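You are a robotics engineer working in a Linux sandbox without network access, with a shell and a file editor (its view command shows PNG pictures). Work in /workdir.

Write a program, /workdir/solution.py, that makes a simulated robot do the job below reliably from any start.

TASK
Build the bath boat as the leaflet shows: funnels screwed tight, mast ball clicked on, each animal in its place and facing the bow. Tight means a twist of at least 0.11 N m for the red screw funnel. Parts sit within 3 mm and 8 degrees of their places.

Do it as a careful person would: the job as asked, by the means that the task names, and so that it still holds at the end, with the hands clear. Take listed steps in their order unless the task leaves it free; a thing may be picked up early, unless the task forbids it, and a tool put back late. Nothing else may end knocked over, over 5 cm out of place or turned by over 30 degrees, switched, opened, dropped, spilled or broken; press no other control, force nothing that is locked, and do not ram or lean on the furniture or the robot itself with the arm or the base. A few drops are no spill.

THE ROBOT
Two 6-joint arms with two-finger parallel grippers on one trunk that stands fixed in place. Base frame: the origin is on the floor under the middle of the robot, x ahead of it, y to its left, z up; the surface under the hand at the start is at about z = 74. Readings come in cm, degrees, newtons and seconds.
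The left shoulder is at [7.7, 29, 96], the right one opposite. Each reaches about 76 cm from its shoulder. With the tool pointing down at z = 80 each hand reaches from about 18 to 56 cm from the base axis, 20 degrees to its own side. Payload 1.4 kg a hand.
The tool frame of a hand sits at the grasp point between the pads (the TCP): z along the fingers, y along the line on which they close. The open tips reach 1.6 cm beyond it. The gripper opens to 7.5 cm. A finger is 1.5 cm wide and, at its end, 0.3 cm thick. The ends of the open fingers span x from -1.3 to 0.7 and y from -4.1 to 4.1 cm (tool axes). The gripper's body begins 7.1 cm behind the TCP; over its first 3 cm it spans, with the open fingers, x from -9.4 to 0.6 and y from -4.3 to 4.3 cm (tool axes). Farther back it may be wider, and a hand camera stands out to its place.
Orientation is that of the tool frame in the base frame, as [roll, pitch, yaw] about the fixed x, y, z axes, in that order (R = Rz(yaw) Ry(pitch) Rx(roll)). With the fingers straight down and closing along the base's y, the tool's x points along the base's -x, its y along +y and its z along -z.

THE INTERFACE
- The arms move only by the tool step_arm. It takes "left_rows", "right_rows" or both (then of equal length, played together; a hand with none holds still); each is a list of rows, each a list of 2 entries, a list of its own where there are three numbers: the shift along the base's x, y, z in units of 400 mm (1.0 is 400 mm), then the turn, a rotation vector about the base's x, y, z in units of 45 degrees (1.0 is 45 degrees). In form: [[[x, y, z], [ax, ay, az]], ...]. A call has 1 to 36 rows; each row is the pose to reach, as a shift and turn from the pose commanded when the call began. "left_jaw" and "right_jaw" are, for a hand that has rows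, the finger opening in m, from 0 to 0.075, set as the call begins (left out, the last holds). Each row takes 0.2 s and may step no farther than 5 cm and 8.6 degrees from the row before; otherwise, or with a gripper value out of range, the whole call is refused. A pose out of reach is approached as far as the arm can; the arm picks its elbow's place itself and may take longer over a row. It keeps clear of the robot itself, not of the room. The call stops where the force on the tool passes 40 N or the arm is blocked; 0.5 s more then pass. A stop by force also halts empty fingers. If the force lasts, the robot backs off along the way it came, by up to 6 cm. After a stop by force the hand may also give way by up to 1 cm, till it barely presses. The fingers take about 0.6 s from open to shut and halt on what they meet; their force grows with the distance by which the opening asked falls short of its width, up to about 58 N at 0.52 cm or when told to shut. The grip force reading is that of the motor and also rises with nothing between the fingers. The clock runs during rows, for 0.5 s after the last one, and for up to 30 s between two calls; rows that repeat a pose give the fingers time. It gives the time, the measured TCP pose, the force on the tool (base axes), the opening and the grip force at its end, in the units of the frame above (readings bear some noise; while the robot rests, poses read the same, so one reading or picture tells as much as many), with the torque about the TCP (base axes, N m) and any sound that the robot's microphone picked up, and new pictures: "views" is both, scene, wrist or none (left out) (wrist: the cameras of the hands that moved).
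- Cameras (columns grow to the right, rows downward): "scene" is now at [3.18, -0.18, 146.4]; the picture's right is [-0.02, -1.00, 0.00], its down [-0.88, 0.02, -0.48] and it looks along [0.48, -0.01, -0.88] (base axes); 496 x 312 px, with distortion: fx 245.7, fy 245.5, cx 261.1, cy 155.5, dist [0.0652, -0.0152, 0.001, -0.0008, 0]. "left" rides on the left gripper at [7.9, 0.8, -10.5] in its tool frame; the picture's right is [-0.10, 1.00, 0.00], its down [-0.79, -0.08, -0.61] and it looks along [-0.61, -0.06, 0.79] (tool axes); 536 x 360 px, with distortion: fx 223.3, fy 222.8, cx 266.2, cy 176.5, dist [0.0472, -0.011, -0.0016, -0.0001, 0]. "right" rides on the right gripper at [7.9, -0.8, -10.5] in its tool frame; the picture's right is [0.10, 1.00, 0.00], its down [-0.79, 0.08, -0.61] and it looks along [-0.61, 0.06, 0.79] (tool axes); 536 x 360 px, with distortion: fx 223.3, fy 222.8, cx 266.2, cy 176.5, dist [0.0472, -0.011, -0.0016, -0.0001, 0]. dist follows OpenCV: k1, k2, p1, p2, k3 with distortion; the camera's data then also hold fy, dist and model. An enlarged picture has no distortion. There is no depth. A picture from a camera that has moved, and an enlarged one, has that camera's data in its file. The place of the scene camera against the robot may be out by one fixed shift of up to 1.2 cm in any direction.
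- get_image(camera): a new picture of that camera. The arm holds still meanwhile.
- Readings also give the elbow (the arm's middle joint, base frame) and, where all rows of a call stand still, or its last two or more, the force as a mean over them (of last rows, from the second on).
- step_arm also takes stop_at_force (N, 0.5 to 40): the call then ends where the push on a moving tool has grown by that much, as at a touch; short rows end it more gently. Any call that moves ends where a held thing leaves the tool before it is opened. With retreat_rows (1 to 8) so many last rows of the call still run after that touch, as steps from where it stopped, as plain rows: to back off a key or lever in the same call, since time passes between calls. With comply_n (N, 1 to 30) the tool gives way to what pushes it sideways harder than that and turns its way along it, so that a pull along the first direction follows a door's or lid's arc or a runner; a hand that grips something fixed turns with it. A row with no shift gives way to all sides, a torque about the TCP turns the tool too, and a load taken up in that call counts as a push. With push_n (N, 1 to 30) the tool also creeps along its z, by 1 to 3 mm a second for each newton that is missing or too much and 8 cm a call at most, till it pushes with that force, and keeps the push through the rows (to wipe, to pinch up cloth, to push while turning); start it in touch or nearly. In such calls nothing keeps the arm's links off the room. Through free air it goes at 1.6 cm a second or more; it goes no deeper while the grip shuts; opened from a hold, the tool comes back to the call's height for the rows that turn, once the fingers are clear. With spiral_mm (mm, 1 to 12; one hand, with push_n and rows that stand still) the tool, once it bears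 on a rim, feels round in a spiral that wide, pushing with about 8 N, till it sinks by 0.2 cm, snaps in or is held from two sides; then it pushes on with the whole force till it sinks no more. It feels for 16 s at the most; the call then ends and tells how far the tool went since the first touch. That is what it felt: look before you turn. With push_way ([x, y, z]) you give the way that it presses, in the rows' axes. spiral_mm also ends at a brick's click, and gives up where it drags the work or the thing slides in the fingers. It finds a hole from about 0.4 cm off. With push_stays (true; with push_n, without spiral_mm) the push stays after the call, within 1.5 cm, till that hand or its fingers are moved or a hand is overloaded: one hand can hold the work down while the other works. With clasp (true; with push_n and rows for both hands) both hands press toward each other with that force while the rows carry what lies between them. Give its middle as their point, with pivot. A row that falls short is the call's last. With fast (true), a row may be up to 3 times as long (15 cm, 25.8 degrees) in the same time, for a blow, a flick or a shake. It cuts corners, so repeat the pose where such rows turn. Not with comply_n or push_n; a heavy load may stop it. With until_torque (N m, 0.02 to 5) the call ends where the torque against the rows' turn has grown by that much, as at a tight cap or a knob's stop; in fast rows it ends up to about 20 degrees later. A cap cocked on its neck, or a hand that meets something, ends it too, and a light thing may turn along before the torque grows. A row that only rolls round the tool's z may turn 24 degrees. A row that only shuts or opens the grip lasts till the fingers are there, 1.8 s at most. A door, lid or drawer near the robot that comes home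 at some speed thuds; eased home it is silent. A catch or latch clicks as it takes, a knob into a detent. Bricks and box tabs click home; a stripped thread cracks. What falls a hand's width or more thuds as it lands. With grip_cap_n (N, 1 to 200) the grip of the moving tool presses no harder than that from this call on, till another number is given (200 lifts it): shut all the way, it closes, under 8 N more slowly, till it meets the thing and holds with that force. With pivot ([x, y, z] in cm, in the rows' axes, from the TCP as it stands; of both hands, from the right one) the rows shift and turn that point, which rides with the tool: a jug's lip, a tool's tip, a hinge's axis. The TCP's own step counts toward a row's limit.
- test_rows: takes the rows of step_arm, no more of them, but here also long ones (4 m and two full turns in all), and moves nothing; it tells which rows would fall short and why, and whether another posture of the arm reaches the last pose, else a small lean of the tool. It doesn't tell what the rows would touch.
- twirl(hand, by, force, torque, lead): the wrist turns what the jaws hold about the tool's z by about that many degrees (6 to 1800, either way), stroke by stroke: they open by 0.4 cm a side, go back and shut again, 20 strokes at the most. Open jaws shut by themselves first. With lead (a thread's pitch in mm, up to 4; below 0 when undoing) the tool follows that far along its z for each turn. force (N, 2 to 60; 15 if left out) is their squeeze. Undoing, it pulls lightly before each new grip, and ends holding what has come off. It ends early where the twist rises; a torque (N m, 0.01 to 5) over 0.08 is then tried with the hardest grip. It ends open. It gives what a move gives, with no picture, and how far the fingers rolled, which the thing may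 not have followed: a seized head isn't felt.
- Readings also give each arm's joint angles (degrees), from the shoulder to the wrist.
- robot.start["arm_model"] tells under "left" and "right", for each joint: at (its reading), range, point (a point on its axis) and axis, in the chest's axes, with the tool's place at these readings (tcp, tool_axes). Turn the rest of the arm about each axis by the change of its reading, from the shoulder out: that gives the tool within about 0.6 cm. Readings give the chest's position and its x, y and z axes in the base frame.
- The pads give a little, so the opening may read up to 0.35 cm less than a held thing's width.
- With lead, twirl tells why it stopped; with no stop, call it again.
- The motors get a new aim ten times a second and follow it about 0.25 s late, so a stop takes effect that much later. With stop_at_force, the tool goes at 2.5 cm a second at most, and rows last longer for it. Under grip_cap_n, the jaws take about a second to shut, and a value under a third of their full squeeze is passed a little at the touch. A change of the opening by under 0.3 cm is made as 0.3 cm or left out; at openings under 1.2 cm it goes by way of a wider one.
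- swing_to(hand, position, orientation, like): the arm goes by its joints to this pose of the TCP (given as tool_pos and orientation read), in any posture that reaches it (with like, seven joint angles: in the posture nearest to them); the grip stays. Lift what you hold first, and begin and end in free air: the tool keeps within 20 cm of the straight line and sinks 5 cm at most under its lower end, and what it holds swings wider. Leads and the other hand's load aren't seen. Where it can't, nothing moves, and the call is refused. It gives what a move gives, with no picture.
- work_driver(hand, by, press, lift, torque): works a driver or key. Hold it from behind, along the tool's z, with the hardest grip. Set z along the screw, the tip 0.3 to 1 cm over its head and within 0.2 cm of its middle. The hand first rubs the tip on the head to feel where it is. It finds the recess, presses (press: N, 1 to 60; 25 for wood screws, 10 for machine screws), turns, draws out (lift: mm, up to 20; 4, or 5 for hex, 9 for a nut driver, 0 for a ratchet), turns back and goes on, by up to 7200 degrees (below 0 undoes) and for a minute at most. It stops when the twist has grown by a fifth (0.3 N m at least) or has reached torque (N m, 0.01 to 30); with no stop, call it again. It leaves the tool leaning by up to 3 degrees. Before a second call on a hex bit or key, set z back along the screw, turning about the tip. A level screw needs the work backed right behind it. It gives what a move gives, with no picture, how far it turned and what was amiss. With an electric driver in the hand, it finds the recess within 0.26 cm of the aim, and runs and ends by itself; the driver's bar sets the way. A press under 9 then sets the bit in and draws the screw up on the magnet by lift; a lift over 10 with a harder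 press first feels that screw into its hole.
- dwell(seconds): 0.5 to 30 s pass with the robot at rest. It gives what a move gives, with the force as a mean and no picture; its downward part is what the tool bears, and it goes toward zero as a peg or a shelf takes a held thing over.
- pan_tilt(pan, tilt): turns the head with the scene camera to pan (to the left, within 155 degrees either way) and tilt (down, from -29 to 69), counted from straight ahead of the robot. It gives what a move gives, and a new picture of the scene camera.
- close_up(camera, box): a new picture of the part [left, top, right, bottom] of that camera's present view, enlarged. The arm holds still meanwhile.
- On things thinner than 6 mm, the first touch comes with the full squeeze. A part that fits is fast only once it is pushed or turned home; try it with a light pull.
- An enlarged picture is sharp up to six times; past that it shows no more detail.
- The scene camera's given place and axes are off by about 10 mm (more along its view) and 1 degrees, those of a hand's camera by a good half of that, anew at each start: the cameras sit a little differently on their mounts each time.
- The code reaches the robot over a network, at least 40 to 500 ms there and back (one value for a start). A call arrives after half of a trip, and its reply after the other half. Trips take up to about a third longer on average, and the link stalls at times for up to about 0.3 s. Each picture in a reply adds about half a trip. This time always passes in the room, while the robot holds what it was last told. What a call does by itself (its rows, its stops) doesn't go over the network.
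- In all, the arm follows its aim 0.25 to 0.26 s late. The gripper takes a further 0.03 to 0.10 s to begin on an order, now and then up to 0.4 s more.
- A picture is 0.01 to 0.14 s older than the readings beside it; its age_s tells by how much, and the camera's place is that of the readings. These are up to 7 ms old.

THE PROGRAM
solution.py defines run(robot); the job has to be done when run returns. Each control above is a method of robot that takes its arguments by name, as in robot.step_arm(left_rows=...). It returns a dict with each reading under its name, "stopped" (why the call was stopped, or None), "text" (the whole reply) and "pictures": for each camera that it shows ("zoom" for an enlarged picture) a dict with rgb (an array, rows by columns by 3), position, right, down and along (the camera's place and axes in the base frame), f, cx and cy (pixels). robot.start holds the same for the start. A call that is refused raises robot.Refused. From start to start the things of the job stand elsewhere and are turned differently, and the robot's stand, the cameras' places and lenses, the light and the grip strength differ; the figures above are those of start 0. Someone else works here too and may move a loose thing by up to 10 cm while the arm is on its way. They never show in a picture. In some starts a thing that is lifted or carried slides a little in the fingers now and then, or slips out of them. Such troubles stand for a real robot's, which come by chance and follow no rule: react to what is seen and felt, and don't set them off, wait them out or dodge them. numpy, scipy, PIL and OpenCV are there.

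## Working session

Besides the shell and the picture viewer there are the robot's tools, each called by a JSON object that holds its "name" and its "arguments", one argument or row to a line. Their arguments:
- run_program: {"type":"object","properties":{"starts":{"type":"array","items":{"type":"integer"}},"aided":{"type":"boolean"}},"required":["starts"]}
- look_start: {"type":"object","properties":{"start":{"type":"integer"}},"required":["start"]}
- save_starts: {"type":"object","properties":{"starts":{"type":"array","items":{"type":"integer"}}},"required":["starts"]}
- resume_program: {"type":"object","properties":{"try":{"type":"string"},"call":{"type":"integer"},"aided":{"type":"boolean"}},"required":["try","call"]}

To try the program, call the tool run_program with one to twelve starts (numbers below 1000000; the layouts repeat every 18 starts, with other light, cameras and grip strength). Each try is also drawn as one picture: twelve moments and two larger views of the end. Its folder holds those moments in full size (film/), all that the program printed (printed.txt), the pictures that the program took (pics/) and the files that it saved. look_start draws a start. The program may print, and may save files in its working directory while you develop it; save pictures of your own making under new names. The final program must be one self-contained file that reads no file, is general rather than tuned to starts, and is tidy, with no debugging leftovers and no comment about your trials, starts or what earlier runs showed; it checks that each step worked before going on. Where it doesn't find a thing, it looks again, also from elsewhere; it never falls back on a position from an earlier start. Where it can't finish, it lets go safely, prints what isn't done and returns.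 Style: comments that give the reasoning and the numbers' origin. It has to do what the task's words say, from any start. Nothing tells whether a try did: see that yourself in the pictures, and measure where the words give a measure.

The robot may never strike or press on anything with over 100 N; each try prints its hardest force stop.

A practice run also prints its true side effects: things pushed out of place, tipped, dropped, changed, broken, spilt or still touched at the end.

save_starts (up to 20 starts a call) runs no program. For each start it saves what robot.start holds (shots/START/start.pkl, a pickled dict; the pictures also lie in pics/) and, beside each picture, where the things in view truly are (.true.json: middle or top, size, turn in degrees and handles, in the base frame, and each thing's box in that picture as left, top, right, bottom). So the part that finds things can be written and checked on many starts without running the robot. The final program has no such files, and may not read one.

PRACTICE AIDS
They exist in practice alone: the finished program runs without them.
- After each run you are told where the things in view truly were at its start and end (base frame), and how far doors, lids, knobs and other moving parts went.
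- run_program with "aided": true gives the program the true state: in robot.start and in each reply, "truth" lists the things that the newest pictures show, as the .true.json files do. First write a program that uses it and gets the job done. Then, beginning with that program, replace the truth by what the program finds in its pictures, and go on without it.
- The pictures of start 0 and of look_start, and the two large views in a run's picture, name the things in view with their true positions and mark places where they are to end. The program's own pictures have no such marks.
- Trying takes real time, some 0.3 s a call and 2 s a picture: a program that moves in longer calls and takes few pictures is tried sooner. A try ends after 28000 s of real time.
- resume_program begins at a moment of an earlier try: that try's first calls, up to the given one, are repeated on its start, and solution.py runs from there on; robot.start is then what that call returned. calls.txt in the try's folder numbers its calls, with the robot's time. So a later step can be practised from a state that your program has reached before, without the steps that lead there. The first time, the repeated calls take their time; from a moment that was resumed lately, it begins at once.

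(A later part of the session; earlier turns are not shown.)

```bash
cd /workdir && ls runs/035_start187/fits | awk -F_ '$1>=660 && $1<=830' | tr '\n' ' '; cat tools/v.py; cat src/65_watch.py
```

```text
0679_measure.jpg 0684_measure.jpg 0689_measure.jpg 0695_locate.jpg 0706_locate.jpg 0717_locate.jpg 0728_locate.jpg 0739_locate.jpg 0750_locate.jpg 0761_locate.jpg 0772_locate.jpg 0783_locate.jpg 0794_locate.jpg 0805_locate.jpg 0816_locate.jpg 0826_locate.jpg # v.py RUN name1 name2 ... : stack overlay pictures into pics/a.png
import cv2,numpy as np,glob,sys
d=glob.glob('/workdir/runs/%s*'%sys.argv[1])[0] if '/' not in sys.argv[1] else sys.argv[1]
ims=[cv2.imread(sorted(glob.glob(f'{d}/fits/*{n}*')+glob.glob(f'{d}/pics/{n}*.png')+glob.glob(f'{d}/film/{n}*.png'))[-1]) for n in sys.argv[2:]]
rows=[[]]
for i in ims:
    if sum(x.shape[1] for x in rows[-1])+i.shape[1]>2200: rows.append([])
    rows[-1].append(i)
rows=[np.hstack([np.pad(x,((0,max(y.shape[0] for y in r)-x.shape[0]),(0,0),(0,0))) for x in r]) for r in rows if r]
w=max(r.shape[1] for r in rows)
cv2.imwrite('/workdir/pics/a.png',np.vstack([np.pad(r,((0,0),(0,w-r.shape[1]),(0,0))) for r in rows]))
# --------------------------------------------------------------------------
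# Measuring while working: the hand, what it holds and the boat against each other
# --------------------------------------------------------------------------

def grip_doubt(part, shift, turn):
    """Doubt of a held part's pose in the hand's axes: it turns about the pads. No camera can
    tell how the ball is turned, so that is taken to stay as it was picked up."""
    return about_point(spread(shift, 0.05 if part.name == 'ball' else turn), part.local[:3, 3] - (0, 0, 1))


def levelled(T):
    return upright(T[0, 3], T[1, 3], TABLE, yaw_of(T))


def misfit(part, seat):
    """How far the part is from its seat: the shift of its entering point in the seat's axes,
    its lean and its turn."""
    T = inverse(seat.T) @ part.T
    turn = 0.0 if part.kind.symmetry == ROUND else wrapped(yaw_of(T), part.kind.symmetry)
    return apply(T, seat.point) - seat.point, lean_of(T), turn


def seated(part, seat):
    """Within the task's 3 mm and 8 degrees, less what the cameras may be out. Once a part is
    down, its seat leaves it 2 mm of play at most, so sideways a rough check will do."""
    shift, lean, turn = misfit(part, seat)
    return abs(shift[2]) < 0.22 and length(shift[:2]) < 0.35 and lean < 6 and abs(turn) < 6


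class Watcher(Planner):
    def make_way(self, arm):
        if self.other(arm).held is None:
            self.park(self.other(arm))

    def boat_points(self, target):
        """Points of the boat near the target, and the target itself."""
        points = np.vstack([target] + [part.points() for part in self.parts if part.done])
        return points[np.linalg.norm(points - target, axis=1) < (6 if self.deck.done else 12)]

    def post_observer(self, arm, part, target, postures):
        """One camera is unsure of distances and of a part's lean. So the free hand looks on
        from the side, clear of all the postures that the working arm is going to take."""
        other = self.other(arm)
        if other.held is None:
            columns = np.vstack([self.columns(other), arm_columns(arm, postures)])
            _, q = self.viewpoint(other, target, (15, 45), [part.points(), self.boat_points(target)], columns,
                                  unit(target - arm.camera.T[:3, 3]))
            trace('observer', other, _, q if q is None else np.degrees(q).round())
            if q is not None:
                self.go(other, q)
                other.stroke(other.modelled(q))
                self.observer = other

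    def lookers(self, arm):
        return [arm] + [self.observer] * (self.observer is not None)

    def look(self, arm, points):
        """The whole picture and an enlargement of the points, from this hand and from its observer."""
        return [picture for looker in self.lookers(arm) for picture in (looker.eye.whole(), looker.eye.zoom(points, 1))]

    def fit(self, doubts, pictures, things, reaches):
        fit = Fit(doubts, [(pictures, things, self.scenery())], reaches, 160)
        for arm in self.arms:
            arm.keep_drift()
        return fit

    def check_table(self):
        """Someone else works here too: are the loose parts that the head sees still in their places?"""
        blockers = [arm_spheres(arm, arm.q[None], arm.opening, arm.held) for arm in self.arms]
        middles = np.vstack([middles[0] for middles, _ in blockers]
                            + [np.linspace(*arm.linkage.joints(arm.q)[:2], 6) for arm in self.arms])
        radii = np.concatenate([radii for _, radii in blockers] + [[6] * 12]) + 1.5
        eye = self.head.frame.T[:3, 3]
        loose = [part for part in self.parts if part.known and part.parent is None and not part.done and np.all(
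            np.linalg.norm(np.cross(middles - eye, unit(part.T[:3, 3] - eye)), axis=1) > radii + part.kind.girth)]
        for side in (1, -1):
            parts = [part for part in loose if side * part.T[1, 3] >= 0]
            picture = self.head.zoom(np.vstack([part.points() for part in parts]), 3) if parts else None
            for part in parts:
                share = colour_share(picture, part, self.scenery())
                trace('share', part, share, part.share)
                if share < 0.4 * part.share:
                    part.known = False
                part.share = share
        if not all(part.known for part in loose):
            raise Trouble('something has been moved')

    def check_boat(self):
        """The same for the boat, before a hand carries something over it."""
        top = self.deck if self.deck.done else self.hull
        fit = self.fit({self.hull: on_table(0.3, 1)}, [self.head.zoom(top.points(), 2)], [top], (0.6, 0.3))
        support, count = fit.support(top)
        trace('boat', support, count, fit)
        fit.undo()
        if support < 0.45 and count > 60:
            self.boat_moved = True
            raise Trouble('the boat has been moved')

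    def refind(self, arm, part):
        """With the hand over a loose part, see exactly where it is. Someone may have moved it."""
        others, expected = self.scenery(), part.local
        if part.parent is None:
            picture = arm.eye.zoom(part.points(), 2)
            doubts = {arm.hand: self.hand_doubt(arm, 1.5) + spread((0, 0, 0.15))}
            merit = recognise(picture, part, others, 1.8, 12 if part.kind.radius > 10 else 180, doubts)
            if merit < 0.6 and part.kind.rests:   # it may lie otherwise than it seemed from afar
                ground = pose((*apply(expected, part.kind.middle)[:2], apply(expected, part.kind.points)[:, 2].min()))
                merit = recognise(picture, part, others, 2.5, 180, doubts,
                                  [part.local, ground] + [ground @ rest for rest in part.kind.rests])
            if part.name.endswith('body') and standing(part.T):
                square_up(picture, part, others)
            arm.keep_drift()
        else:
            merit = self.locate(arm, part, spread(0.2, 3))
        trace('refind', part, merit, difference(part.local, expected), lean_of(part.T))
        if merit < 0.35:
            part.local = expected
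            if part.done:
                self.boat_moved = True
            else:
                part.doubt()
            raise Trouble(f"the {part.name} isn't where it was")

    def see_load(self, arm, pictures, slack):
        """Follow the held part in the fingers. If it no longer fits, it may have slid, swung or
        turned. slack scales the doubt of the observer's pose."""
        part, start = arm.held, arm.held.local
        observer = {looker.hand: self.hand_doubt(looker, slack) for looker in self.lookers(arm)[1:]}

        def attempt(guess, doubt, reaches):
            part.local = guess
            fit = Fit({part: doubt, **observer}, [(pictures, [part], self.scenery())], reaches, 160)
            result = *fit.support(part), part.local, doubt
            trace('attempt', part, result[0], difference(part.local, start), fit)
            fit.undo()
            return result

        best = attempt(start, arm.load_doubt + grip_doubt(part, 0.03, 0.7), (0.3, 0.12, 0.05))
        if best[1] < 25:   # hidden from this side, so nothing can be told
            return best[-1]
        if best[0] < max(0.9 * arm.load_support, 0.65):
            wide, record = grip_doubt(part, (0.4, 0.15, 0.4), (4, 12, 8)), best[0]
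            guesses = [(0, 0, 0), (0.5, 0, 0)]
            guesses += [(0.2, swing, 0) for swing in (14, -14, 30, -30)] * (part.name != 'ball')
            guesses += [(0, 0, 22), (0, 0, -22)] * (part.kind.symmetry != ROUND)
            for number, (slide, swing, spin) in enumerate(guesses):
                if number > 3 and best[0] > 0.6:
                    break
                guess = pose((0, 0, 1 + slide), about('y', swing)) @ pose((0, 0, -1)) @ start @ upright(0, 0, 0, spin)
                result = attempt(guess, wide, (0.7, 0.3, 0.12, 0.05))
                # A wrong pose may fit up to 0.15 better by chance; a true slip gains far more.
                score = result[0] - 0.05 - min(length(difference(result[2], start)[3:]), 0.13)
                if score > record and result[1] > best[1] / 2:
                    best, record = result, score
        arm.load_support, _, part.local, doubt = best
        trace('load', part, arm.load_support, difference(part.local, start))
        if arm.load_support < 0.3:
            part.local, part.known = start, False
            raise Trouble(f"the {part.name} isn't in the fingers")
        return doubt

    def check_load(self, arm):
        self.see_load(arm, self.look(arm, arm.held.points()), 1.5)

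    def see_boat(self, arm, pictures, support):
        """Fits the hands and the boat to each other: it may have been nudged, and each part on it
        has a little play. A held part ties the two hands together. Gives the boat's parts that
        were used, and what doubt is left of all."""
        things = list(dict.fromkeys(support.lineage() + [self.deck] * self.deck.done))
        doubts = {looker.hand: self.hand_doubt(looker, 2) for looker in self.lookers(arm)}
        for part in things:
            if part is self.hull:
                part.local, doubts[part] = levelled(part.local), on_table(0.4, 2)
            else:
                part.local, doubts[part] = part.home, spread((0.04, 0.04, 0.02), (0.5, 0.5, 1.5))
        fit = self.fit(doubts, pictures, things + [part for part in self.parts if part.parent is arm.hand], (0.8, 0.3))
        if max([support for support, count in map(fit.support, things) if count > 40], default=1) < 0.35:
            self.boat_moved = True
            raise Trouble("the boat isn't where it was")
        return things, {frame: doubt / 4 for frame, doubt in doubts.items()}

    def measure(self, arm, seat):
        """The held part against its seat."""
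        part = arm.held
        near = np.linalg.norm(part.kind.points - seat.point, axis=1) < 6
        pictures = self.look(arm, np.vstack([part.points()[near], apply(raised(seat.T, seat.entry), [seat.point])]))
        things, doubts = self.see_boat(arm, pictures, seat.support)
        grip, doubt = part.local, self.see_load(arm, pictures, 0.5)
        if length(difference(part.local, grip)[:3]) > 0.25:   # it has slipped, which has misled the first fit
            self.see_boat(arm, pictures, seat.support)
        fit = self.fit({part: doubt, **doubts}, pictures, [part] + things, (0.15, 0.06))
        arm.load_doubt = fit.doubt(part)
        trace('measure', part, *misfit(part, seat), ['%.2f' % fit.support(thing)[0] for thing in [part] + things],
              'drift', *[looker.drift[:3] for looker in self.lookers(arm)], fit)
        return misfit(part, seat)

    def locate(self, arm, part, doubt, guesses=None):
        """A part on the boat, and the boat itself. Gives the share of its edges that were found."""
        pictures = self.look(arm, part.points())
        things, doubts = self.see_boat(arm, pictures, part.parent)
        best = (-1, None)
        for part.local in guesses or [part.local]:
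            fit = self.fit({**doubts, part: doubt}, pictures, things + [part], (0.5, 0.2, 0.08))
            best = max(best, (fit.support(part)[0], part.local), key=lambda entry: entry[0])
            trace('locate', part, part.local, fit.support(part)[0], 'hull', fit.support(self.hull)[0], self.hull.T, fit)
            if best[0] > 0.7:
                break
        support, part.local = best
        return support

    def confirm(self, arm, part, seat):
        """After letting go: is the part where it should be?"""
        if seat.support is None:
            part.local = shifted(seat.T, (part.T - seat.T)[:3, 3] * (1, 1, 0))
            doubts = {part: on_table(0.5, 5), **{looker.hand: self.hand_doubt(looker) for looker in self.lookers(arm)}}
            support = self.fit(doubts, self.look(arm, part.points()), [part], (0.5, 0.2, 0.08)).support(part)[0]
        elif part.name == 'wheel':   # it may have spun on its axle, which doesn't matter
            spins = [part.home @ pose(seat.point, about('y', angle)) @ pose(-seat.point) for angle in (0, 15, 30, -15)]
            support = self.locate(arm, part, about_point(spread(0.2, (3, 8, 3)), -seat.point), spins)
            part.local = pose(apply(part.local, seat.point) - seat.point, about('z', yaw_of(part.local)))
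        else:
            support = self.locate(arm, part, spread(0.2, 3), [part.local, part.home, raised(part.home, seat.entry)])
        trace('confirm', part, *misfit(part, seat), support)
        if support < (0.4 if seat.support else 0.25):   # on the table it is measured anew anyway
            part.doubt()
            raise Trouble(f"the {part.name} isn't where it was put")
        if seat.support is not None and not seated(part, seat):
            raise Trouble(f"the {part.name} isn't seated")
```

```bash
cd /workdir && python tools/v.py runs/035_start187 0689_measure 0695_locate 0761_locate && python -c "
import cv2; print(cv2.imread('/workdir/pics/a.png').shape)"
```

```text
(1080, 2144, 3)
```

View /workdir/pics/a.png

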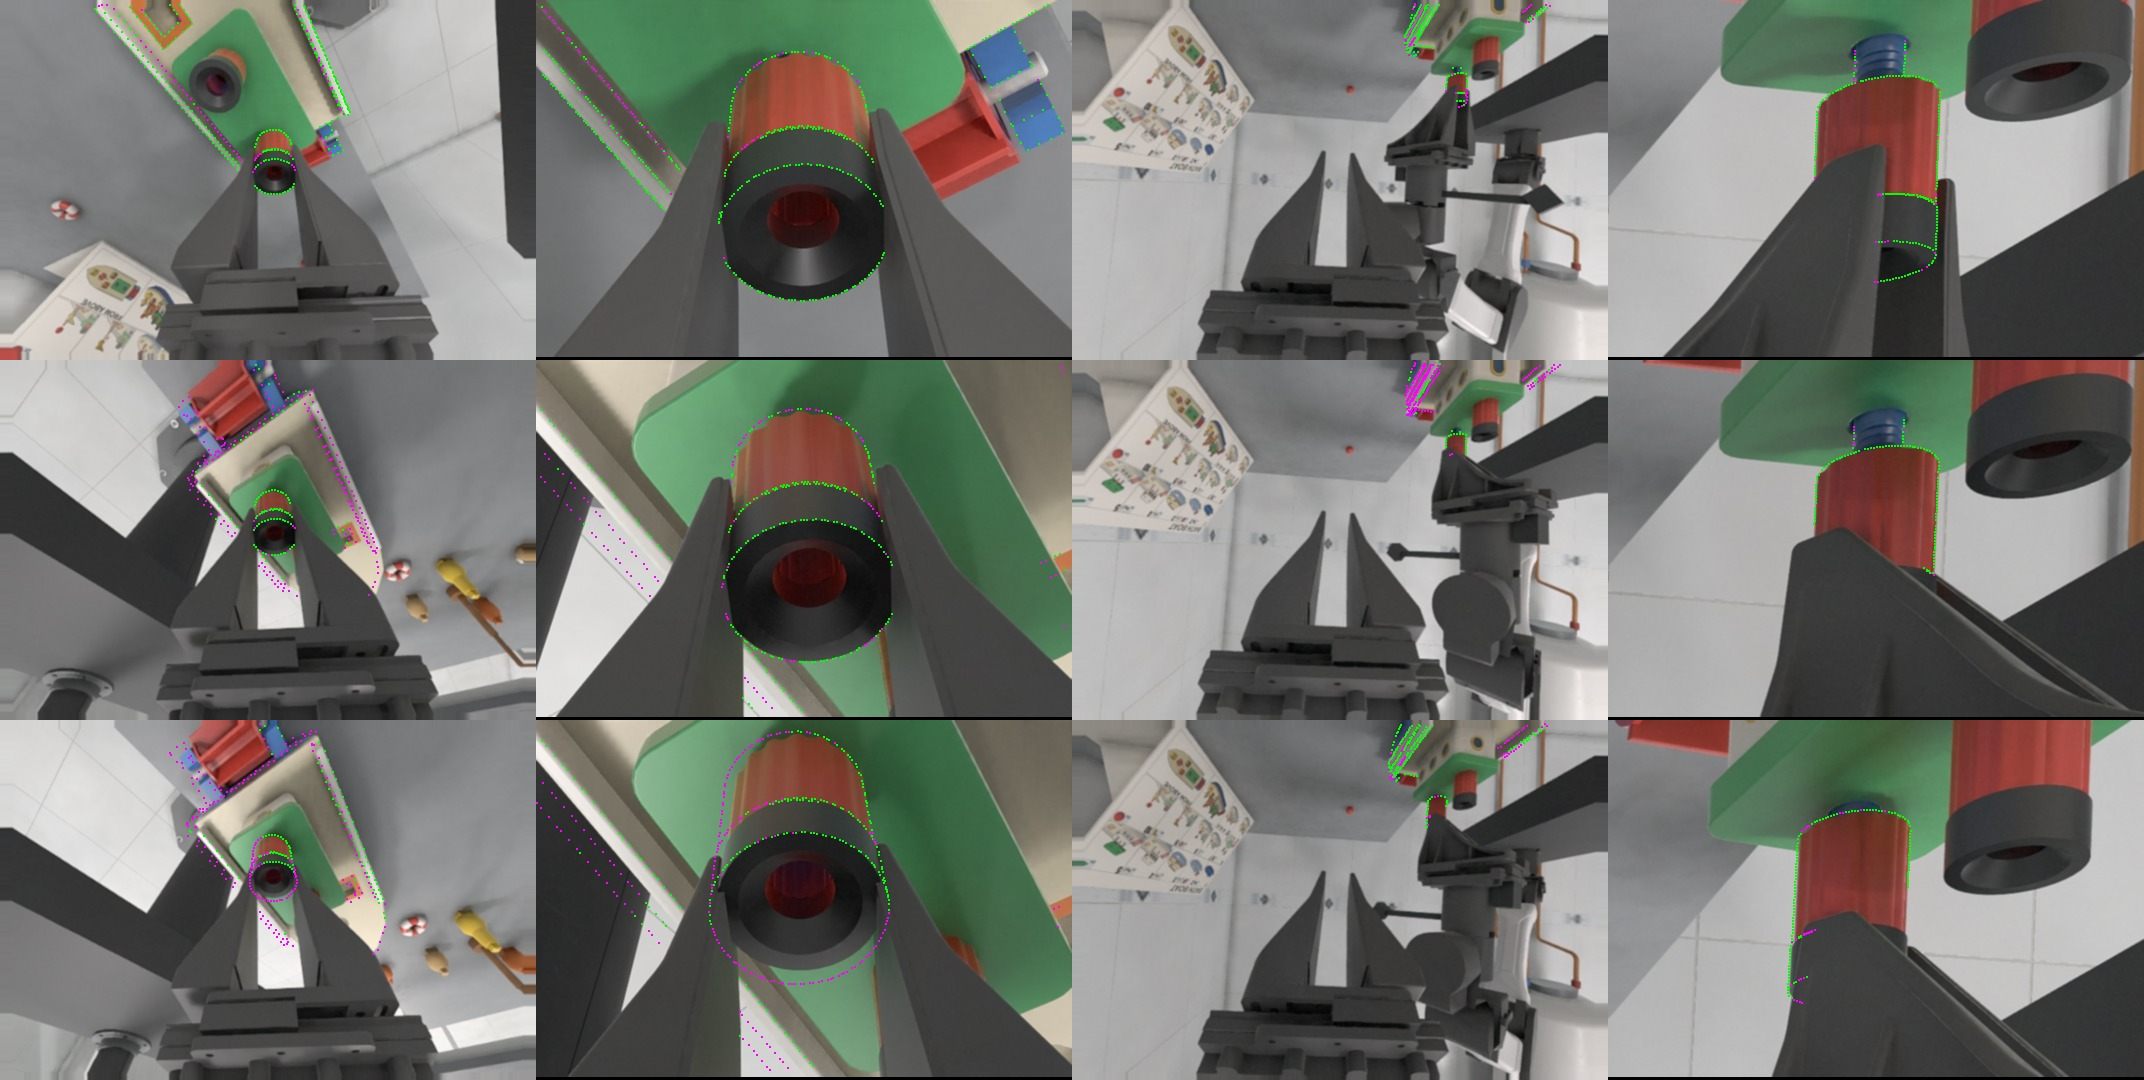

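```bash
cd /workdir && cat src/80_job.py; cat tools/replay.py
```

```text
# --------------------------------------------------------------------------
# The job
# --------------------------------------------------------------------------

# The leaflet's steps.
ORDER = ['hull', 'wheel', 'ballast', 'deck', 'cabin', 'roof', 'funnel', 'funnel', 'mast', 'buoy', 'buoy',
         'pennant', 'ball', 'giraffe body', 'lion body', 'fox body', 'giraffe head', 'lion head', 'fox head']
PATIENCE = 8   # troubles in one step


class Builder(Handler):
    def to_do(self):
        names = ORDER.copy()
        for part in self.parts:
            if part.done:
                names.remove(part.name)
        return names

    def build(self):
        """Takes the steps in their order, and repeats each till it has worked."""
        self.set_up()
        troubles, shaken, finished = collections.Counter(), not all(part.known for part in self.parts), False
        while not finished:
            left = len(self.to_do())
            try:
                if shaken:
                    self.recover()
                shaken = False
                trace('=====', len(ORDER) + 1 - len(self.to_do()), (self.to_do() + ['end'])[0])
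                if self.hull.done and troubles[left] < 4:
                    self.bring_boat_back()
                if self.to_do():
                    self.take_step(self.to_do()[0])
                else:
                    finished = self.check_work()
            except SETBACKS as trouble:
                trace('TROUBLE', trouble)
                troubles[left] += 1
                if troubles[left] > PATIENCE:
                    raise Failure(trouble)
                shaken = True

    def take_step(self, name):
        if name == 'hull':
            self.bring_hull()
        else:
            for arm in self.arms:
                if arm.held is not None and arm.held.name != name:
                    self.put_down(arm, self.seat(self.deck) if arm.held is self.deck else None)
            self.install(name)
        for arm in self.arms:
            arm.shunned.clear()

    def bring_hull(self):
        """The deck lies where the boat is best built. The right hand holds it aside, in a grip
        with which it can be put down elsewhere, while the left one brings the hull there."""
        hull, deck, right = self.hull, self.deck, self.arms[1]
        sites = self.building_sites()
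        if not len(sites):
            raise Trouble('there is no room to build the boat')
        self.site = sites[0]
        if right.held is None:
            first, start = {right: self.pick_costs(right, deck, deck.T).min(0)}, hull.local
            hull.local = self.site
            later = self.later_costs(deck, self.stopover(deck, self.seat(deck), first)[1] or self.seat(deck), [right])
            hull.local = start
            self.pick(deck, later)
        edge = min(apply(T, hull.kind.points)[:, 1].min() for T in (hull.T, self.site))
        aside = lifted(right, right.target, TABLE + 17 - right.hand.T[2, 3])
        while apply(right.modelled(aside) @ deck.local, deck.kind.points)[:, 1].max() > edge - 6:
            aside[0] -= 0.03
        self.go(right, aside)
        self.move(hull, Seat(None, self.site))
        hull.done = True

    def bring_boat_back(self):
        """If someone has pushed it to the table's edge, or to where it is hard to reach."""
        plan = awkwardness(self.hull.T) > awkwardness(self.site) + 0.7 and self.tow_plan()
        if plan:
            self.tow(*plan)
            self.recover()

    def install(self, name):
        if len(self.free_arms()) == 2:
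            self.check_table()
        parts = [part for part in self.parts if part.name == name and not part.done and part.known]
        if not parts:
            raise Trouble(f"the {name} isn't to be seen")
        part = min(parts, key=lambda part: (part.parent is None, part.T[0, 3]))
        seat = self.seat(part)
        if self.holder(part) is None and seated(part, seat) and name != 'funnel':   # it has dropped into place
            part.attach(seat.support)
            part.support, part.home = seat.support, seat.local
        else:
            self.move(part, seat)
        part.done = True

    def move(self, part, seat):
        """From wherever the part stands to the seat, by way of a stopover if no one grip suits both."""
        for _ in range(5):
            arm = self.holder(part)
            if arm is None:
                self.get_at(part)
                later = self.later_costs(part, seat, self.free_arms())
                cost = self.best_grip(part, later)[0]
                detour, stop = self.stopover(part, seat) if cost > 8 else (np.inf, None)
                arm = self.pick(part, self.later_costs(part, stop, later) if detour + 5 < cost else later)
            cost = self.place_costs(arm, part, seat).min() + 6 * arm.fumbles ** 2
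            detour, stop = self.stopover(part, seat) if cost > 9 else (np.inf, None)
            if cost == detour == np.inf:
                if part is not self.deck:   # where that was taken, the hull stands now
                    self.put_back(arm)
                raise Trouble(f"the {part.name} can't be put anywhere as it is held")
            if cost < detour + 5:
                return self.place(arm, seat)
            trace('stopover', part, stop.T, cost, detour)
            self.place(arm, stop)
        raise Trouble(f'no grip brings the {part.name} to its place')

    def get_at(self, part):
        """Sees to it that there is a grip on the part."""
        arms = self.free_arms()
        if self.make_room(part, lambda: self.best_grip(part, dict.fromkeys(arms, 0))[0]):
            return
        if part.name == 'buoy' and self.make_room(part, lambda: min(self.hook_costs(arm, part).min() for arm in arms)):
            return self.draw_near(part)
        part.doubt()
        raise Trouble(f'the {part.name} is out of reach')

    def make_room(self, part, cost):
        """Puts neighbours of the part elsewhere till the cost is finite. Gives whether it is."""

        def cost_without(others):
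            for other in others:
                other.known = False
            result = cost()
            for other in others:
                other.known = True
            return result

        near = [other for other in self.parts if other.known and other.parent is None and not other.done
                and other is not part and length((other.T - part.T)[:3, 3]) < 16]
        while cost() == np.inf:
            if cost_without(near) == np.inf:
                return False
            other = min(near, key=lambda other: (cost_without([other]), length((other.T - part.T)[:3, 3])))
            near.remove(other)
            stop = self.stopover(other, None)[1]
            trace('make room', other, stop and stop.T)
            if stop is not None:
                self.put_down(self.pick(other, self.later_costs(other, stop, self.free_arms())))
        return True

    def put_down(self, arm, seat=None):
        """Wherever there is room, so that it can be taken again for the seat."""
        self.make_way(arm)
        self.check_load(arm)
        stop = self.stopover(arm.held, seat)[1]
        if stop is not None:
            self.place(arm, stop)

    def check_work(self):
        """The pennant and the heads are loose, and a hand may have brushed them since they were
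        put on. Gives whether all are as they should be; if so, the hands are clear."""
        for part in [part for part in self.parts if part.name == 'pennant' or part.name.endswith('head')]:
            seat = self.seat(part)
            arm = self.look_from_above(apply(part.T, (0, 0, part.kind.height)), self.arms)
            if arm is None:
                continue
            self.post_observer(arm, part, apply(part.T, part.kind.middle), [arm.q])
            guesses = [part.local] + [seat.local @ upright(0, 0, 0, yaw) for yaw in (15, -15, 35, -35, 60, -60)]
            support = self.locate(arm, part, spread(0.2, 4), guesses)
            trace('check', part, *misfit(part, seat), support)
            if part.name == 'pennant':
                if support > 0.4 and abs(misfit(part, seat)[2]) > 4.5:
                    self.trim(part)
                    raise Trouble("the pennant doesn't point aft")
            elif support < 0.4 or not seated(part, seat):
                part.done = False
                if support < 0.4:
                    part.doubt()
                raise Trouble(f"the {part.name} isn't in its place")
        for arm in self.arms:
            self.park(arm)
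        return True

    def put_back(self, arm):
        """Whatever the fingers still hold goes back to where it was taken, to be looked for anew."""
        part = arm.held
        if arm.opening > 0.6 * arm.load_width:
            self.go(arm, lifted(arm, arm.taken_at, 3))
            arm.slide(arm.modelled(arm.taken_at))
        part.attach(None)
        part.known, arm.held, arm.bias = False, None, arm.free_bias
        arm.set_jaws(arm.load_width + 2 * SPARE)
        arm.slide(arm.modelled(lifted(arm, arm.target, 3)))

    def recover(self):
        """Back off, see what the hands still hold, and look for whatever is lost."""
        for arm in self.arms:
            part = arm.held
            if part is not None and part.done:
                self.let_go(arm, Seat(part.support, part.home))
            elif arm.cornered:
                arm.back_off()
            if arm.held is not None and (arm.opening < 0.6 * arm.load_width or not part.known):
                self.put_back(arm)
        lost = self.boat_moved or not all(part.known for part in self.parts)
        for arm in sorted(self.arms, key=lambda arm: (arm.held is not None, -arm.hand.T[2, 3])):
            if self.room(arm, self.columns(arm, other_arm=False)) < 1.5:
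                arm.slide(arm.modelled(lifted(arm, arm.target, 3)))
            if lost or arm.held is None:
                self.park(arm)
        if lost:
            self.search()

    def give_up(self):
        """Puts down what the hands hold, and takes them out of the way."""
        for arm in self.arms:
            with contextlib.suppress(*SETBACKS):
                if arm.held is not None and arm.held.known:
                    self.put_down(arm)
            with contextlib.suppress(*SETBACKS):
                if arm.held is not None:
                    self.put_back(arm)
                self.park(arm)
# offline replay of one vision step from snaps.pkl:  B,args,kw=bench(run,snap)
import os; os.environ['OFFLINE']='1'
from lib import *
import lib
from picmap import picmap
QUIET=[False]
class Fake:
    def __init__(s,d,start,n): s.m=picmap(d); s.start=start; s.n=n; s.t=0
    def pic(s,key):
        s.n+=1; f=s.m[s.n]; data=json.load(open(f+'.json')); data['rgb']=cv2.imread(f+'.png')[...,::-1]; return {'pictures':{key:data}}
    def get_image(s,camera): return s.pic(camera)
    def close_up(s,camera,box): return s.pic('zoom')
def snaps(d):
    out=[]
    with open(d+'/snaps.pkl','rb') as f:
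        while True:
            try: out.append(pickle.load(f))
            except EOFError: return out
CACHE={}
def bench(d,st):
    if d not in CACHE:
        ck=pickle.load(open(sorted(glob.glob(d+'/ck*.pkl'))[0],'rb')); r=Fake(d,ck['start'],0); B=Builder(r); B.head=Eye(r,'scene',Frame(ck['headT']),ck['head']); B.all=list(B.parts); CACHE[d]=B
    B=CACHE[d]; B.robot.n=st['n']; lib.ROBOT[0]=B.robot; st=pickle.loads(pickle.dumps(st))
    B.parts=[]
    for s in st['parts']: B.parts.append(next(p for p in B.all if p.name==s['name'] and p not in B.parts))
    fr=lambda f:None if f is None else B.parts[f[1]] if f[0]=='part' else B.arms[f[1]].hand
    B.__dict__.update(st['B']); B.head.frame.local=st['headT']; B.observer=None if st.get('observer') is None else B.arms[st['observer']]
    for a,s in zip(B.arms,st['arms']): a.camera.local=s.pop('camera'); a.held=fr(s.pop('held')); a.__dict__.update(s); a.update_frames()
    for p,s in zip(B.parts,st['parts']): p.parent=fr(s.pop('parent')); p.support=fr(s.pop('support',None)); p.__dict__.update(s)
    args=[B.arms[x[1]] if x[0]=='arm' else B.parts[x[1]] if x[0]=='part' else Seat(None if x[1] is None else B.parts[x[1]],*x[2:]) if x[0]=='seat' else x[1] for x in st['args']]
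    return B,args,st['kw']
def name_of(st):
    for x in st['args']:
        if x[0]=='part': return st['parts'][x[1]]['name']
    if st['args']:
        h=st['arms'][st['args'][0][1]]['held']; return h and st['parts'][h[1]]['name']
src=open('/workdir/src/dev.py').read()
exec(src[src.index('ROBOT=[None]'):src.index('def check(b)')],vars(lib)); lib.LOG[0]=sys.stdout
os.makedirs('/workdir/off',exist_ok=True); os.chdir('/workdir/off')
def quiet(): lib.LOG[0]=open(os.devnull,'w'); lib.overlay=lambda *a:None
```

```bash
cd /workdir && cat src/40_vision.py
```

```text
# --------------------------------------------------------------------------
# Fitting shapes to pictures
# --------------------------------------------------------------------------

def spread(shift=0.0, turn=0.0):
    """Covariance of a pose from standard deviations (cm, degrees), one or three of each."""
    sd = np.concatenate([np.broadcast_to(shift, 3), np.radians(np.broadcast_to(turn, 3))])
    return np.diag(np.maximum(sd, 1e-5) ** 2)


def about_point(doubt, lever):
    """A doubt given about a point, as that of a frame whose origin lies lever from the point."""
    M = np.eye(6)
    M[:3, 3:] = np.cross(np.eye(3), lever).T
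    return M @ doubt @ M.T


class Frame:
    """A pose relative to a parent; a thing is a frame that has a shape."""

    def __init__(self, local, parent=None, shape=None):
        self.local, self.parent, self.shape = local.copy(), parent, shape

    @property
    def T(self):
        return self.local if self.parent is None else self.parent.T @ self.local

    def lineage(self):
        return [self] + ([] if self.parent is None else self.parent.lineage())


def colour_features(rgb):
    """Log brightness and two chroma axes (red-green, yellow-blue) that ignore the lighting."""
    r, g, b = rgb[..., 0], rgb[..., 1], rgb[..., 2]
    grey = (r + g + b) / 3 + 8
    return np.stack([0.6 * np.log(grey), (r - g) / grey * 0.71, (r + g - 2 * b) / grey * 0.41], -1)


PAINT_FEATURES = colour_features(np.array(list(PAINTS.values()), np.float32))


def paint_match(features, paint):
    """0 to 1: how well the chroma suits the paint. Gloss and shade change the saturation
    much more than the hue, so the saturation is judged more loosely."""
    wanted = PAINT_FEATURES[paint][..., 1:]
    strength = np.linalg.norm(wanted, axis=-1)
    way = unit(wanted)
    along = features[..., 1] * way[..., 0] + features[..., 2] * way[..., 1]
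    across = features[..., 1] * way[..., 1] - features[..., 2] * way[..., 0]
    off = np.where(strength < 0.01, np.hypot(features[..., 1], features[..., 2]), across)
    loose = np.where(paint == PAINT['stripes'], 0.6, 0.07 + 0.33 * strength)
    return np.exp(-0.5 * (((along - strength) / loose) ** 2 + (off / (0.07 + 0.08 * strength)) ** 2))


class Picture:
    """An undistorted, colour-balanced picture whose camera rides on a frame."""

    def __init__(self, data, frame, balance):
        rgb = data['rgb'].astype(np.float32)
        self.f, self.centre = float(data['f']), np.array([data['cx'], data['cy']], float)
        if data.get('dist') is not None:
            ideal = np.array([[self.f, 0, data['cx']], [0, self.f, data['cy']], [0, 0, 1]])
            real = ideal.copy()
            real[1, 1] = data.get('fy', self.f)
            maps = cv2.initUndistortRectifyMap(real, np.array(data['dist'], float), None, ideal,
                                               rgb.shape[1::-1], cv2.CV_32FC1)
            rgb = cv2.remap(rgb, *maps, cv2.INTER_CUBIC, borderMode=cv2.BORDER_REPLICATE)
        self.rgb = cv2.GaussianBlur(np.clip(rgb, 0, 255) * balance.astype(np.float32), (0, 0), 0.7)
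        self.size = np.array(rgb.shape[1::-1])
        self.frame = frame

    def pixels(self, points):
        """Pixels of points given in the camera's axes."""
        return points[..., :2] / np.maximum(points[..., 2:], 0.5) * self.f + self.centre

    def project(self, points):
        return self.pixels(apply(inverse(self.frame.T), points))

    def on_plane(self, pixel, z):
        T = self.frame.T
        pixel = np.asarray(pixel, float)
        way = np.concatenate([(pixel - self.centre) / self.f, np.ones(pixel.shape[:-1] + (1,))], -1) @ T[:3, :3].T
        return T[:3, 3] + way * (z - T[2, 3]) / np.minimum(way[..., 2:], -1e-3)

    def colours(self, pixels):
        pixels = pixels.astype(np.float32)
        return cv2.remap(self.rgb, pixels[..., 0], pixels[..., 1], cv2.INTER_LINEAR,
                         borderMode=cv2.BORDER_REPLICATE)


def camera_pose(data):
    u, _, v = np.linalg.svd(np.column_stack([data['right'], data['down'], data['along']]))
    return pose(data['position'], u @ v)


def colour_balance(rgb):
    """Channel gains that make the many nearly grey pixels (table, walls) truly grey."""
    pixels = rgb[::3, ::3].reshape(-1, 3).astype(float)
    pixels = pixels[(pixels.mean(1) > 50) & (np.ptp(pixels, axis=1) < 0.3 * pixels.mean(1))]
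    return 1 / np.median(pixels / pixels.mean(1, keepdims=True), 0) if len(pixels) else np.ones(3)


def cast(picture, things, pixels):
    """All the front faces that cover these pixels: pixel index, depth, paint, thing index."""
    view = inverse(picture.frame.T)
    hits = [(np.zeros(0, int), np.zeros(0), np.zeros(0, int), np.zeros(0, int))]
    low, high = pixels.min(0), pixels.max(0)
    for number, thing in enumerate(things):
        V = apply(view @ thing.T, thing.shape.vertices)
        P = picture.pixels(V)
        if np.any(P.min(0) > high) or np.any(P.max(0) < low):
            continue
        corners, depth = P[thing.shape.triangles], V[thing.shape.triangles, 2]
        u, v = corners[:, 1] - corners[:, 0], corners[:, 2] - corners[:, 0]
        area = u[:, 0] * v[:, 1] - u[:, 1] * v[:, 0]
        a, b = corners.min(1), corners.max(1)
        front = np.flatnonzero((area < -1e-6) & (depth.min(1) > 1) & (a < high).all(1) & (b > low).all(1))
        near = np.flatnonzero((pixels > P.min(0)).all(1) & (pixels < P.max(0)).all(1))
        x, y = pixels[near, :1], pixels[near, 1:]
        i, k = np.nonzero((x >= a[front, 0]) & (x <= b[front, 0]) & (y >= a[front, 1]) & (y <= b[front, 1]))
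        i, k = near[i], front[k]
        d = pixels[i] - corners[k, 0]
        s = (d[:, 0] * v[k, 1] - d[:, 1] * v[k, 0]) / area[k]
        t = (u[k, 0] * d[:, 1] - u[k, 1] * d[:, 0]) / area[k]
        inside = (s >= 0) & (t >= 0) & (s + t <= 1)
        i, k, s, t = i[inside], k[inside], s[inside], t[inside]
        z = 1 / ((1 - s - t) / depth[k, 0] + s / depth[k, 1] + t / depth[k, 2])
        hits.append((i, z, thing.shape.face_paint[k], np.full(len(i), number)))
    return [np.concatenate(column) for column in zip(*hits)]


def nearest_paint(count, index, depth, paint):
    result = np.full(count, PAINT['table'])
    order = np.argsort(-depth)
    result[index[order]] = paint[order]
    return result


class Outline:
    """Points on the visible edges of one thing in one picture, and where they were found."""

    def __init__(self, picture, thing, scenery, most=260):
        self.picture, self.thing = picture, thing
        shape, T = thing.shape, inverse(picture.frame.T) @ thing.T
        ends = apply(T, shape.vertices)[shape.edges]
        facing = np.einsum('efk,ek->ef', shape.normals @ T[:3, :3].T, unit(ends[:, 0]))
        front = facing < 0
        crease = shape.sharp & (facing.max(1) < -0.12)
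        border = (front[:, 0] != front[:, 1]) | (shape.sharp & front.any(1) & (facing.min(1) < -0.12) & ~crease
                                                 & (np.ptp(facing, axis=1) > 1e-6))
        P = picture.pixels(ends)
        chosen = np.flatnonzero((crease | border) & (ends[:, :, 2].min(1) > 1)
                                & (P.max(1) > 0).all(1) & (P.min(1) < picture.size).all(1))
        spans = np.linalg.norm(P[chosen, 1] - P[chosen, 0], axis=1)
        total = np.concatenate([[0], np.cumsum(spans)])
        stations = np.arange(1.5, total[-1], max(3.0, total[-1] / (8 * most)))
        k = np.searchsorted(total, stations) - 1
        edge, share = chosen[k], (stations - total[k]) / spans[k]
        points = ends[edge, 0] + share[:, None] * (ends[edge, 1] - ends[edge, 0])
        pixels = picture.pixels(points)
        keep = np.flatnonzero((pixels > 4).all(1) & (pixels < picture.size - 5).all(1))
        keep = keep[np.linspace(0, len(keep) - 1, min(len(keep), 2 * most)).astype(int)]
        edge, share, points, pixels = edge[keep], share[keep], points[keep], pixels[keep]
        way = unit(P[edge, 1] - P[edge, 0])
        # The normal points from the better-seen face (inside) to what lies beyond the edge.
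        first = facing[edge, 0] <= facing[edge, 1]
        normal = np.column_stack([-way[:, 1], way[:, 0]]) * np.where(first, 1, -1)[:, None]
        inside = shape.paints[edge, np.where(first, 0, 1)]
        outside = shape.paints[edge, np.where(first, 1, 0)]
        n = len(edge)
        hidden = np.zeros(n, bool)
        if n:
            probes = np.vstack([pixels + 0.3 * normal, pixels + 2.5 * normal, pixels - 2.5 * normal])
            i, z, paint, owner = cast(picture, scenery, probes)
            own = owner == scenery.index(thing)
            margin = np.where(own, 0.06, 0.1) + np.where(i < n, 1.5, 9) * z / picture.f
            hidden[i[(z < points[i % n, 2] - margin) & ((i < n) | ~own)] % n] = True
            beyond = (i >= n) & (i < 2 * n)
            outside = np.where(crease[edge], outside, nearest_paint(n, i[beyond] - n, z[beyond], paint[beyond]))
        keep = ~hidden & (inside != PAINT['any'])
        self.edge, self.share, self.normal = edge[keep], share[keep], normal[keep]
        self.inside, self.outside = inside[keep], outside[keep]
        self.points = apply(inverse(T), points[keep])
        self.faint, self.border = self.inside == self.outside, ~crease[self.edge]
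        self.round = ~shape.sharp[self.edge]
        self.found, self.weight = pixels[keep], np.zeros(keep.sum())
        self.scale = picture.f / np.median(points[keep, 2]) if keep.any() else 1.0   # pixels a cm
        self.reach = 3

    def search(self, distance):
        """Look that far (cm) along each normal for the step that best suits the paints on its two sides."""
        reach = self.reach = int(np.clip(distance * self.scale, 3, 36))
        pixels = self.picture.project(apply(self.thing.T, self.points))
        t = np.arange(-reach - 3, reach + 4, dtype=float)
        line = pixels[:, None] + t[None, :, None] * self.normal[:, None]
        beside = self.normal[:, None, ::-1] * (1, -1)
        rgb = sum(self.picture.colours(line + k * beside) for k in (-1, 0, 1)) / 3
        features = colour_features(rgb)
        step = features[:, 2:-4] - features[:, 4:-2]
        size = np.linalg.norm(step, axis=2)
        expected = (PAINT_FEATURES[self.inside] - PAINT_FEATURES[self.outside]) * (0.5, 1, 1)
        agreement = np.einsum('ntk,nk->nt', step, unit(expected))
        striped = (self.inside == PAINT['stripes']) | (self.outside == PAINT['stripes'])
        agreement[striped] = np.maximum(agreement[striped], 0.5 * size[striped])
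        score = np.maximum(agreement, 0) + 0.15 * size
        # Between faces of one paint only the shading differs; grain alone makes steps of 0.02.
        score = np.where(self.faint[:, None], size ** 2 / (size ** 2 + 0.04 ** 2), score / (score + 0.1))
        # Steel takes on the colours around it, and so does the rim of a glossy, round part.
        deeper = colour_features(self.picture.colours(line[:, 3:-3] - 0.25 * self.scale * self.normal[:, None]))
        mirror = np.where((self.inside == PAINT['steel'])[:, None], 0.7,
                          0.4 * self.round[:, None] * paint_match(deeper, self.inside[:, None]))
        score *= 0.08 + np.maximum(paint_match(features[:, :-6], self.inside[:, None]), mirror)
        score *= 0.35 + 0.65 * paint_match(features[:, 6:], self.outside[:, None])
        score *= np.exp(-0.5 * (t[3:-3] / (1.2 * reach)) ** 2)
        # The edge itself is at the nearest peak of the plain gradient: chroma would bias it.
        gradient = np.linalg.norm(rgb[:, 2:] - rgb[:, :-2], axis=2)
        rows = np.arange(len(pixels))
        best = score.argmax(1)
        quality = score[rows, best]
        k = best + 1 + np.stack([gradient[rows, best + j] for j in (1, 2, 3)]).argmax(0)
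        a, b, c = gradient[rows, k - 1], gradient[rows, k], gradient[rows, k + 1]
        offset = t[k + 1] + np.clip(0.5 * (a - c) / np.minimum(a - 2 * b + c, -1e-6), -0.6, 0.6)
        self.found = pixels + offset[:, None] * self.normal
        self.weight = np.clip((quality - 0.12) / 0.35, 0, 1) * ((b >= a) & (b >= c))
        self.weight *= np.where(self.faint, 0.5 if distance < 0.35 or reach <= 5 else 0.1, 1.0)

    def residuals(self):
        """Pixels from each point to its edge, the points, and how a shift of them tells on it."""
        world = apply(self.thing.T, self.points)
        C = self.picture.frame.T
        X = apply(inverse(C), world)
        r = np.sum((self.found - self.picture.pixels(X)) * self.normal, 1)
        slope = np.column_stack([self.normal, -np.sum(self.normal * X[:, :2], 1) / X[:, 2]])
        return r, world, slope * (self.picture.f / X[:, 2:]) @ C[:3, :3].T

    def tolerance(self):
        """Pixels by which a true edge may be off: noise, and 0.15 mm of error in the shape."""
        return math.hypot(0.45, 0.015 * self.scale)


class Fit:
    """Moves frames till the things' edges lie on those of the pictures."""

    def __init__(self, doubts, views, reaches, most=260):
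        """doubts: the frames that may move, each with its covariance in its parent's axes.
        views: rows of (pictures, things, other things that may hide them).
        reaches: how far (cm) edges are looked for in each round."""
        pairs = [(picture, thing, list(dict.fromkeys([*things, *others])))
                 for pictures, things, others in views for picture in pictures for thing in things]
        self.doubts, self.free = doubts, list(doubts)
        self.prior = [frame.local for frame in self.free]
        for reach in reaches:
            self.outlines = [Outline(*pair, most) for pair in pairs]
            self.outlines = [outline for outline in self.outlines if len(outline.points) > 3]
            pairs = [pair for pair in pairs if any(pair[:2] == (o.picture, o.thing) for o in self.outlines)]
            for repeat in range(2):
                for outline in self.outlines:
                    outline.search(reach)
                for share in (1.0, 0.5, 0.3)[repeat:]:
                    self._step(share)

    def undo(self):
        for frame, prior in zip(self.free, self.prior):
            frame.local = prior

    def equations(self, outline, width):
        r, world, slope = outline.residuals()
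        sigma = outline.tolerance()
        weight = outline.weight / (1 + (r / max(width * 0.6, 1.3 * sigma)) ** 2) ** 2
        # Errors along an outline are shared, so it counts as 40 independent points at most.
        weight *= min(1.0, 40 / len(r)) / sigma ** 2
        J = np.zeros((len(r), 6 * len(self.free)))
        of_thing, of_camera = outline.thing.lineage(), outline.picture.frame.lineage()
        for n, frame in enumerate(self.free):
            sign = (frame in of_thing) - (frame in of_camera)
            if sign:
                axes = np.eye(3) if frame.parent is None else frame.parent.T[:3, :3]
                J[:, 6 * n:6 * n + 3] = sign * slope @ axes
                J[:, 6 * n + 3:6 * n + 6] = sign * np.cross(world - frame.T[:3, 3], slope) @ axes
        return J, r, weight

    def prior_equations(self):
        H, g = np.zeros((6 * len(self.free),) * 2), np.zeros(6 * len(self.free))
        for n, (frame, prior) in enumerate(zip(self.free, self.prior)):
            block = slice(6 * n, 6 * n + 6)
            H[block, block] = np.linalg.inv(self.doubts[frame])
            g[block] = H[block, block] @ difference(prior, frame.local)
        return H, g

    def _step(self, share):
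        H, g = self.prior_equations()
        for outline in self.outlines:
            J, r, weight = self.equations(outline, share * outline.reach)
            # Blur or the model may make a whole outline too wide: that much is not read as depth.
            rim = weight * outline.border
            wider = J.T @ rim / (rim.sum() + (0.7 * outline.tolerance()) ** -2)
            H += J.T @ (J * weight[:, None]) - np.outer(wider, J.T @ rim)
            g += J.T @ (r * weight) - wider * (rim @ r)
        self.information = H
        for frame, d in zip(self.free, np.linalg.solve(H, g).reshape(-1, 6)):
            frame.local = nudged(frame.local, d)

    def doubt(self, frame):
        n = 6 * self.free.index(frame)
        return np.linalg.inv(self.information)[n:n + 6, n:n + 6]

    def support(self, thing):
        """The share of the thing's clear edges that were found in place, and their number."""
        good = count = 0.0
        for outline in self.outlines:
            if outline.thing is thing:
                worth = np.where(outline.faint, 0.15, 1.0)
                close = np.abs(outline.residuals()[0]) < 2.5 * outline.tolerance()
                good += np.sum(worth * (close & (outline.weight > 0.2)))
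                count += worth.sum()
        return good / max(count, 8.0), count


def seek(picture, thing, others, radius, yaws=(0,), grain=0.12):
    """Coarse search: slides the thing's outline over the picture, within radius (cm) of where
    it is thought to be and turned by each of the yaws. Gives (score, pose), the best first."""
    start = thing.local.copy()
    middle = thing.shape.vertices.mean(0)
    pivot = apply(start, (0, 0, middle[2]))
    distance = length(apply(thing.T, middle) - picture.frame.T[:3, 3])
    step = max(1.0, grain * picture.f / distance)
    small = cv2.resize(picture.rgb, None, fx=1 / step, fy=1 / step, interpolation=cv2.INTER_AREA)
    n = int(radius * picture.f / distance / step) + 1
    features = np.pad(colour_features(small), ((n + 3, n + 3), (n + 3, n + 3), (0, 0)), mode='edge')
    matches, results = {}, []
    scenery = [thing] + [other for other in others if other is not thing]
    penalty = 1 - 0.1 * np.add.outer(*[np.linspace(-1, 1, 2 * n + 1, dtype=np.float32) ** 2] * 2)
    for yaw in yaws:
        thing.local = upright(*pivot, yaw) @ pose(-pivot) @ start
        outline = Outline(picture, thing, scenery, 45)
        clear = np.flatnonzero(~outline.faint)
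        if len(clear) < 8:
            continue
        total = np.zeros((2 * n + 1, 2 * n + 1), np.float32)
        for k in clear:
            inside, outside = outline.inside[k], outline.outside[k]
            if (inside, outside) not in matches:
                way = unit((PAINT_FEATURES[inside] - PAINT_FEATURES[outside]) * (0.5, 1, 1))
                matches[inside, outside] = (paint_match(features, inside).astype(np.float32),
                                            (features @ way).astype(np.float32))
            match, contrast = matches[inside, outside]
            a, b = [np.s_[y:y + 2 * n + 1, x:x + 2 * n + 1] for x, y in
                    (np.rint((outline.found[k] + 0.5) / step + 2.5 + s * outline.normal[k]).astype(int)
                     for s in (-1.2, 1.2))]
            rise = np.maximum(contrast[a] - contrast[b], 0)
            total += match[a] * rise / (rise + 0.1)
        total *= penalty / len(clear)
        y, x = np.unravel_index(total.argmax(), total.shape)
        here = apply(thing.T, middle)
        there = picture.on_plane(picture.project(here) + step * np.array([x - n, y - n]), here[2])
        results.append((float(total[y, x]), shifted(thing.T, there - here)))
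    thing.local = start
    return sorted(results, key=lambda result: -result[0])
```

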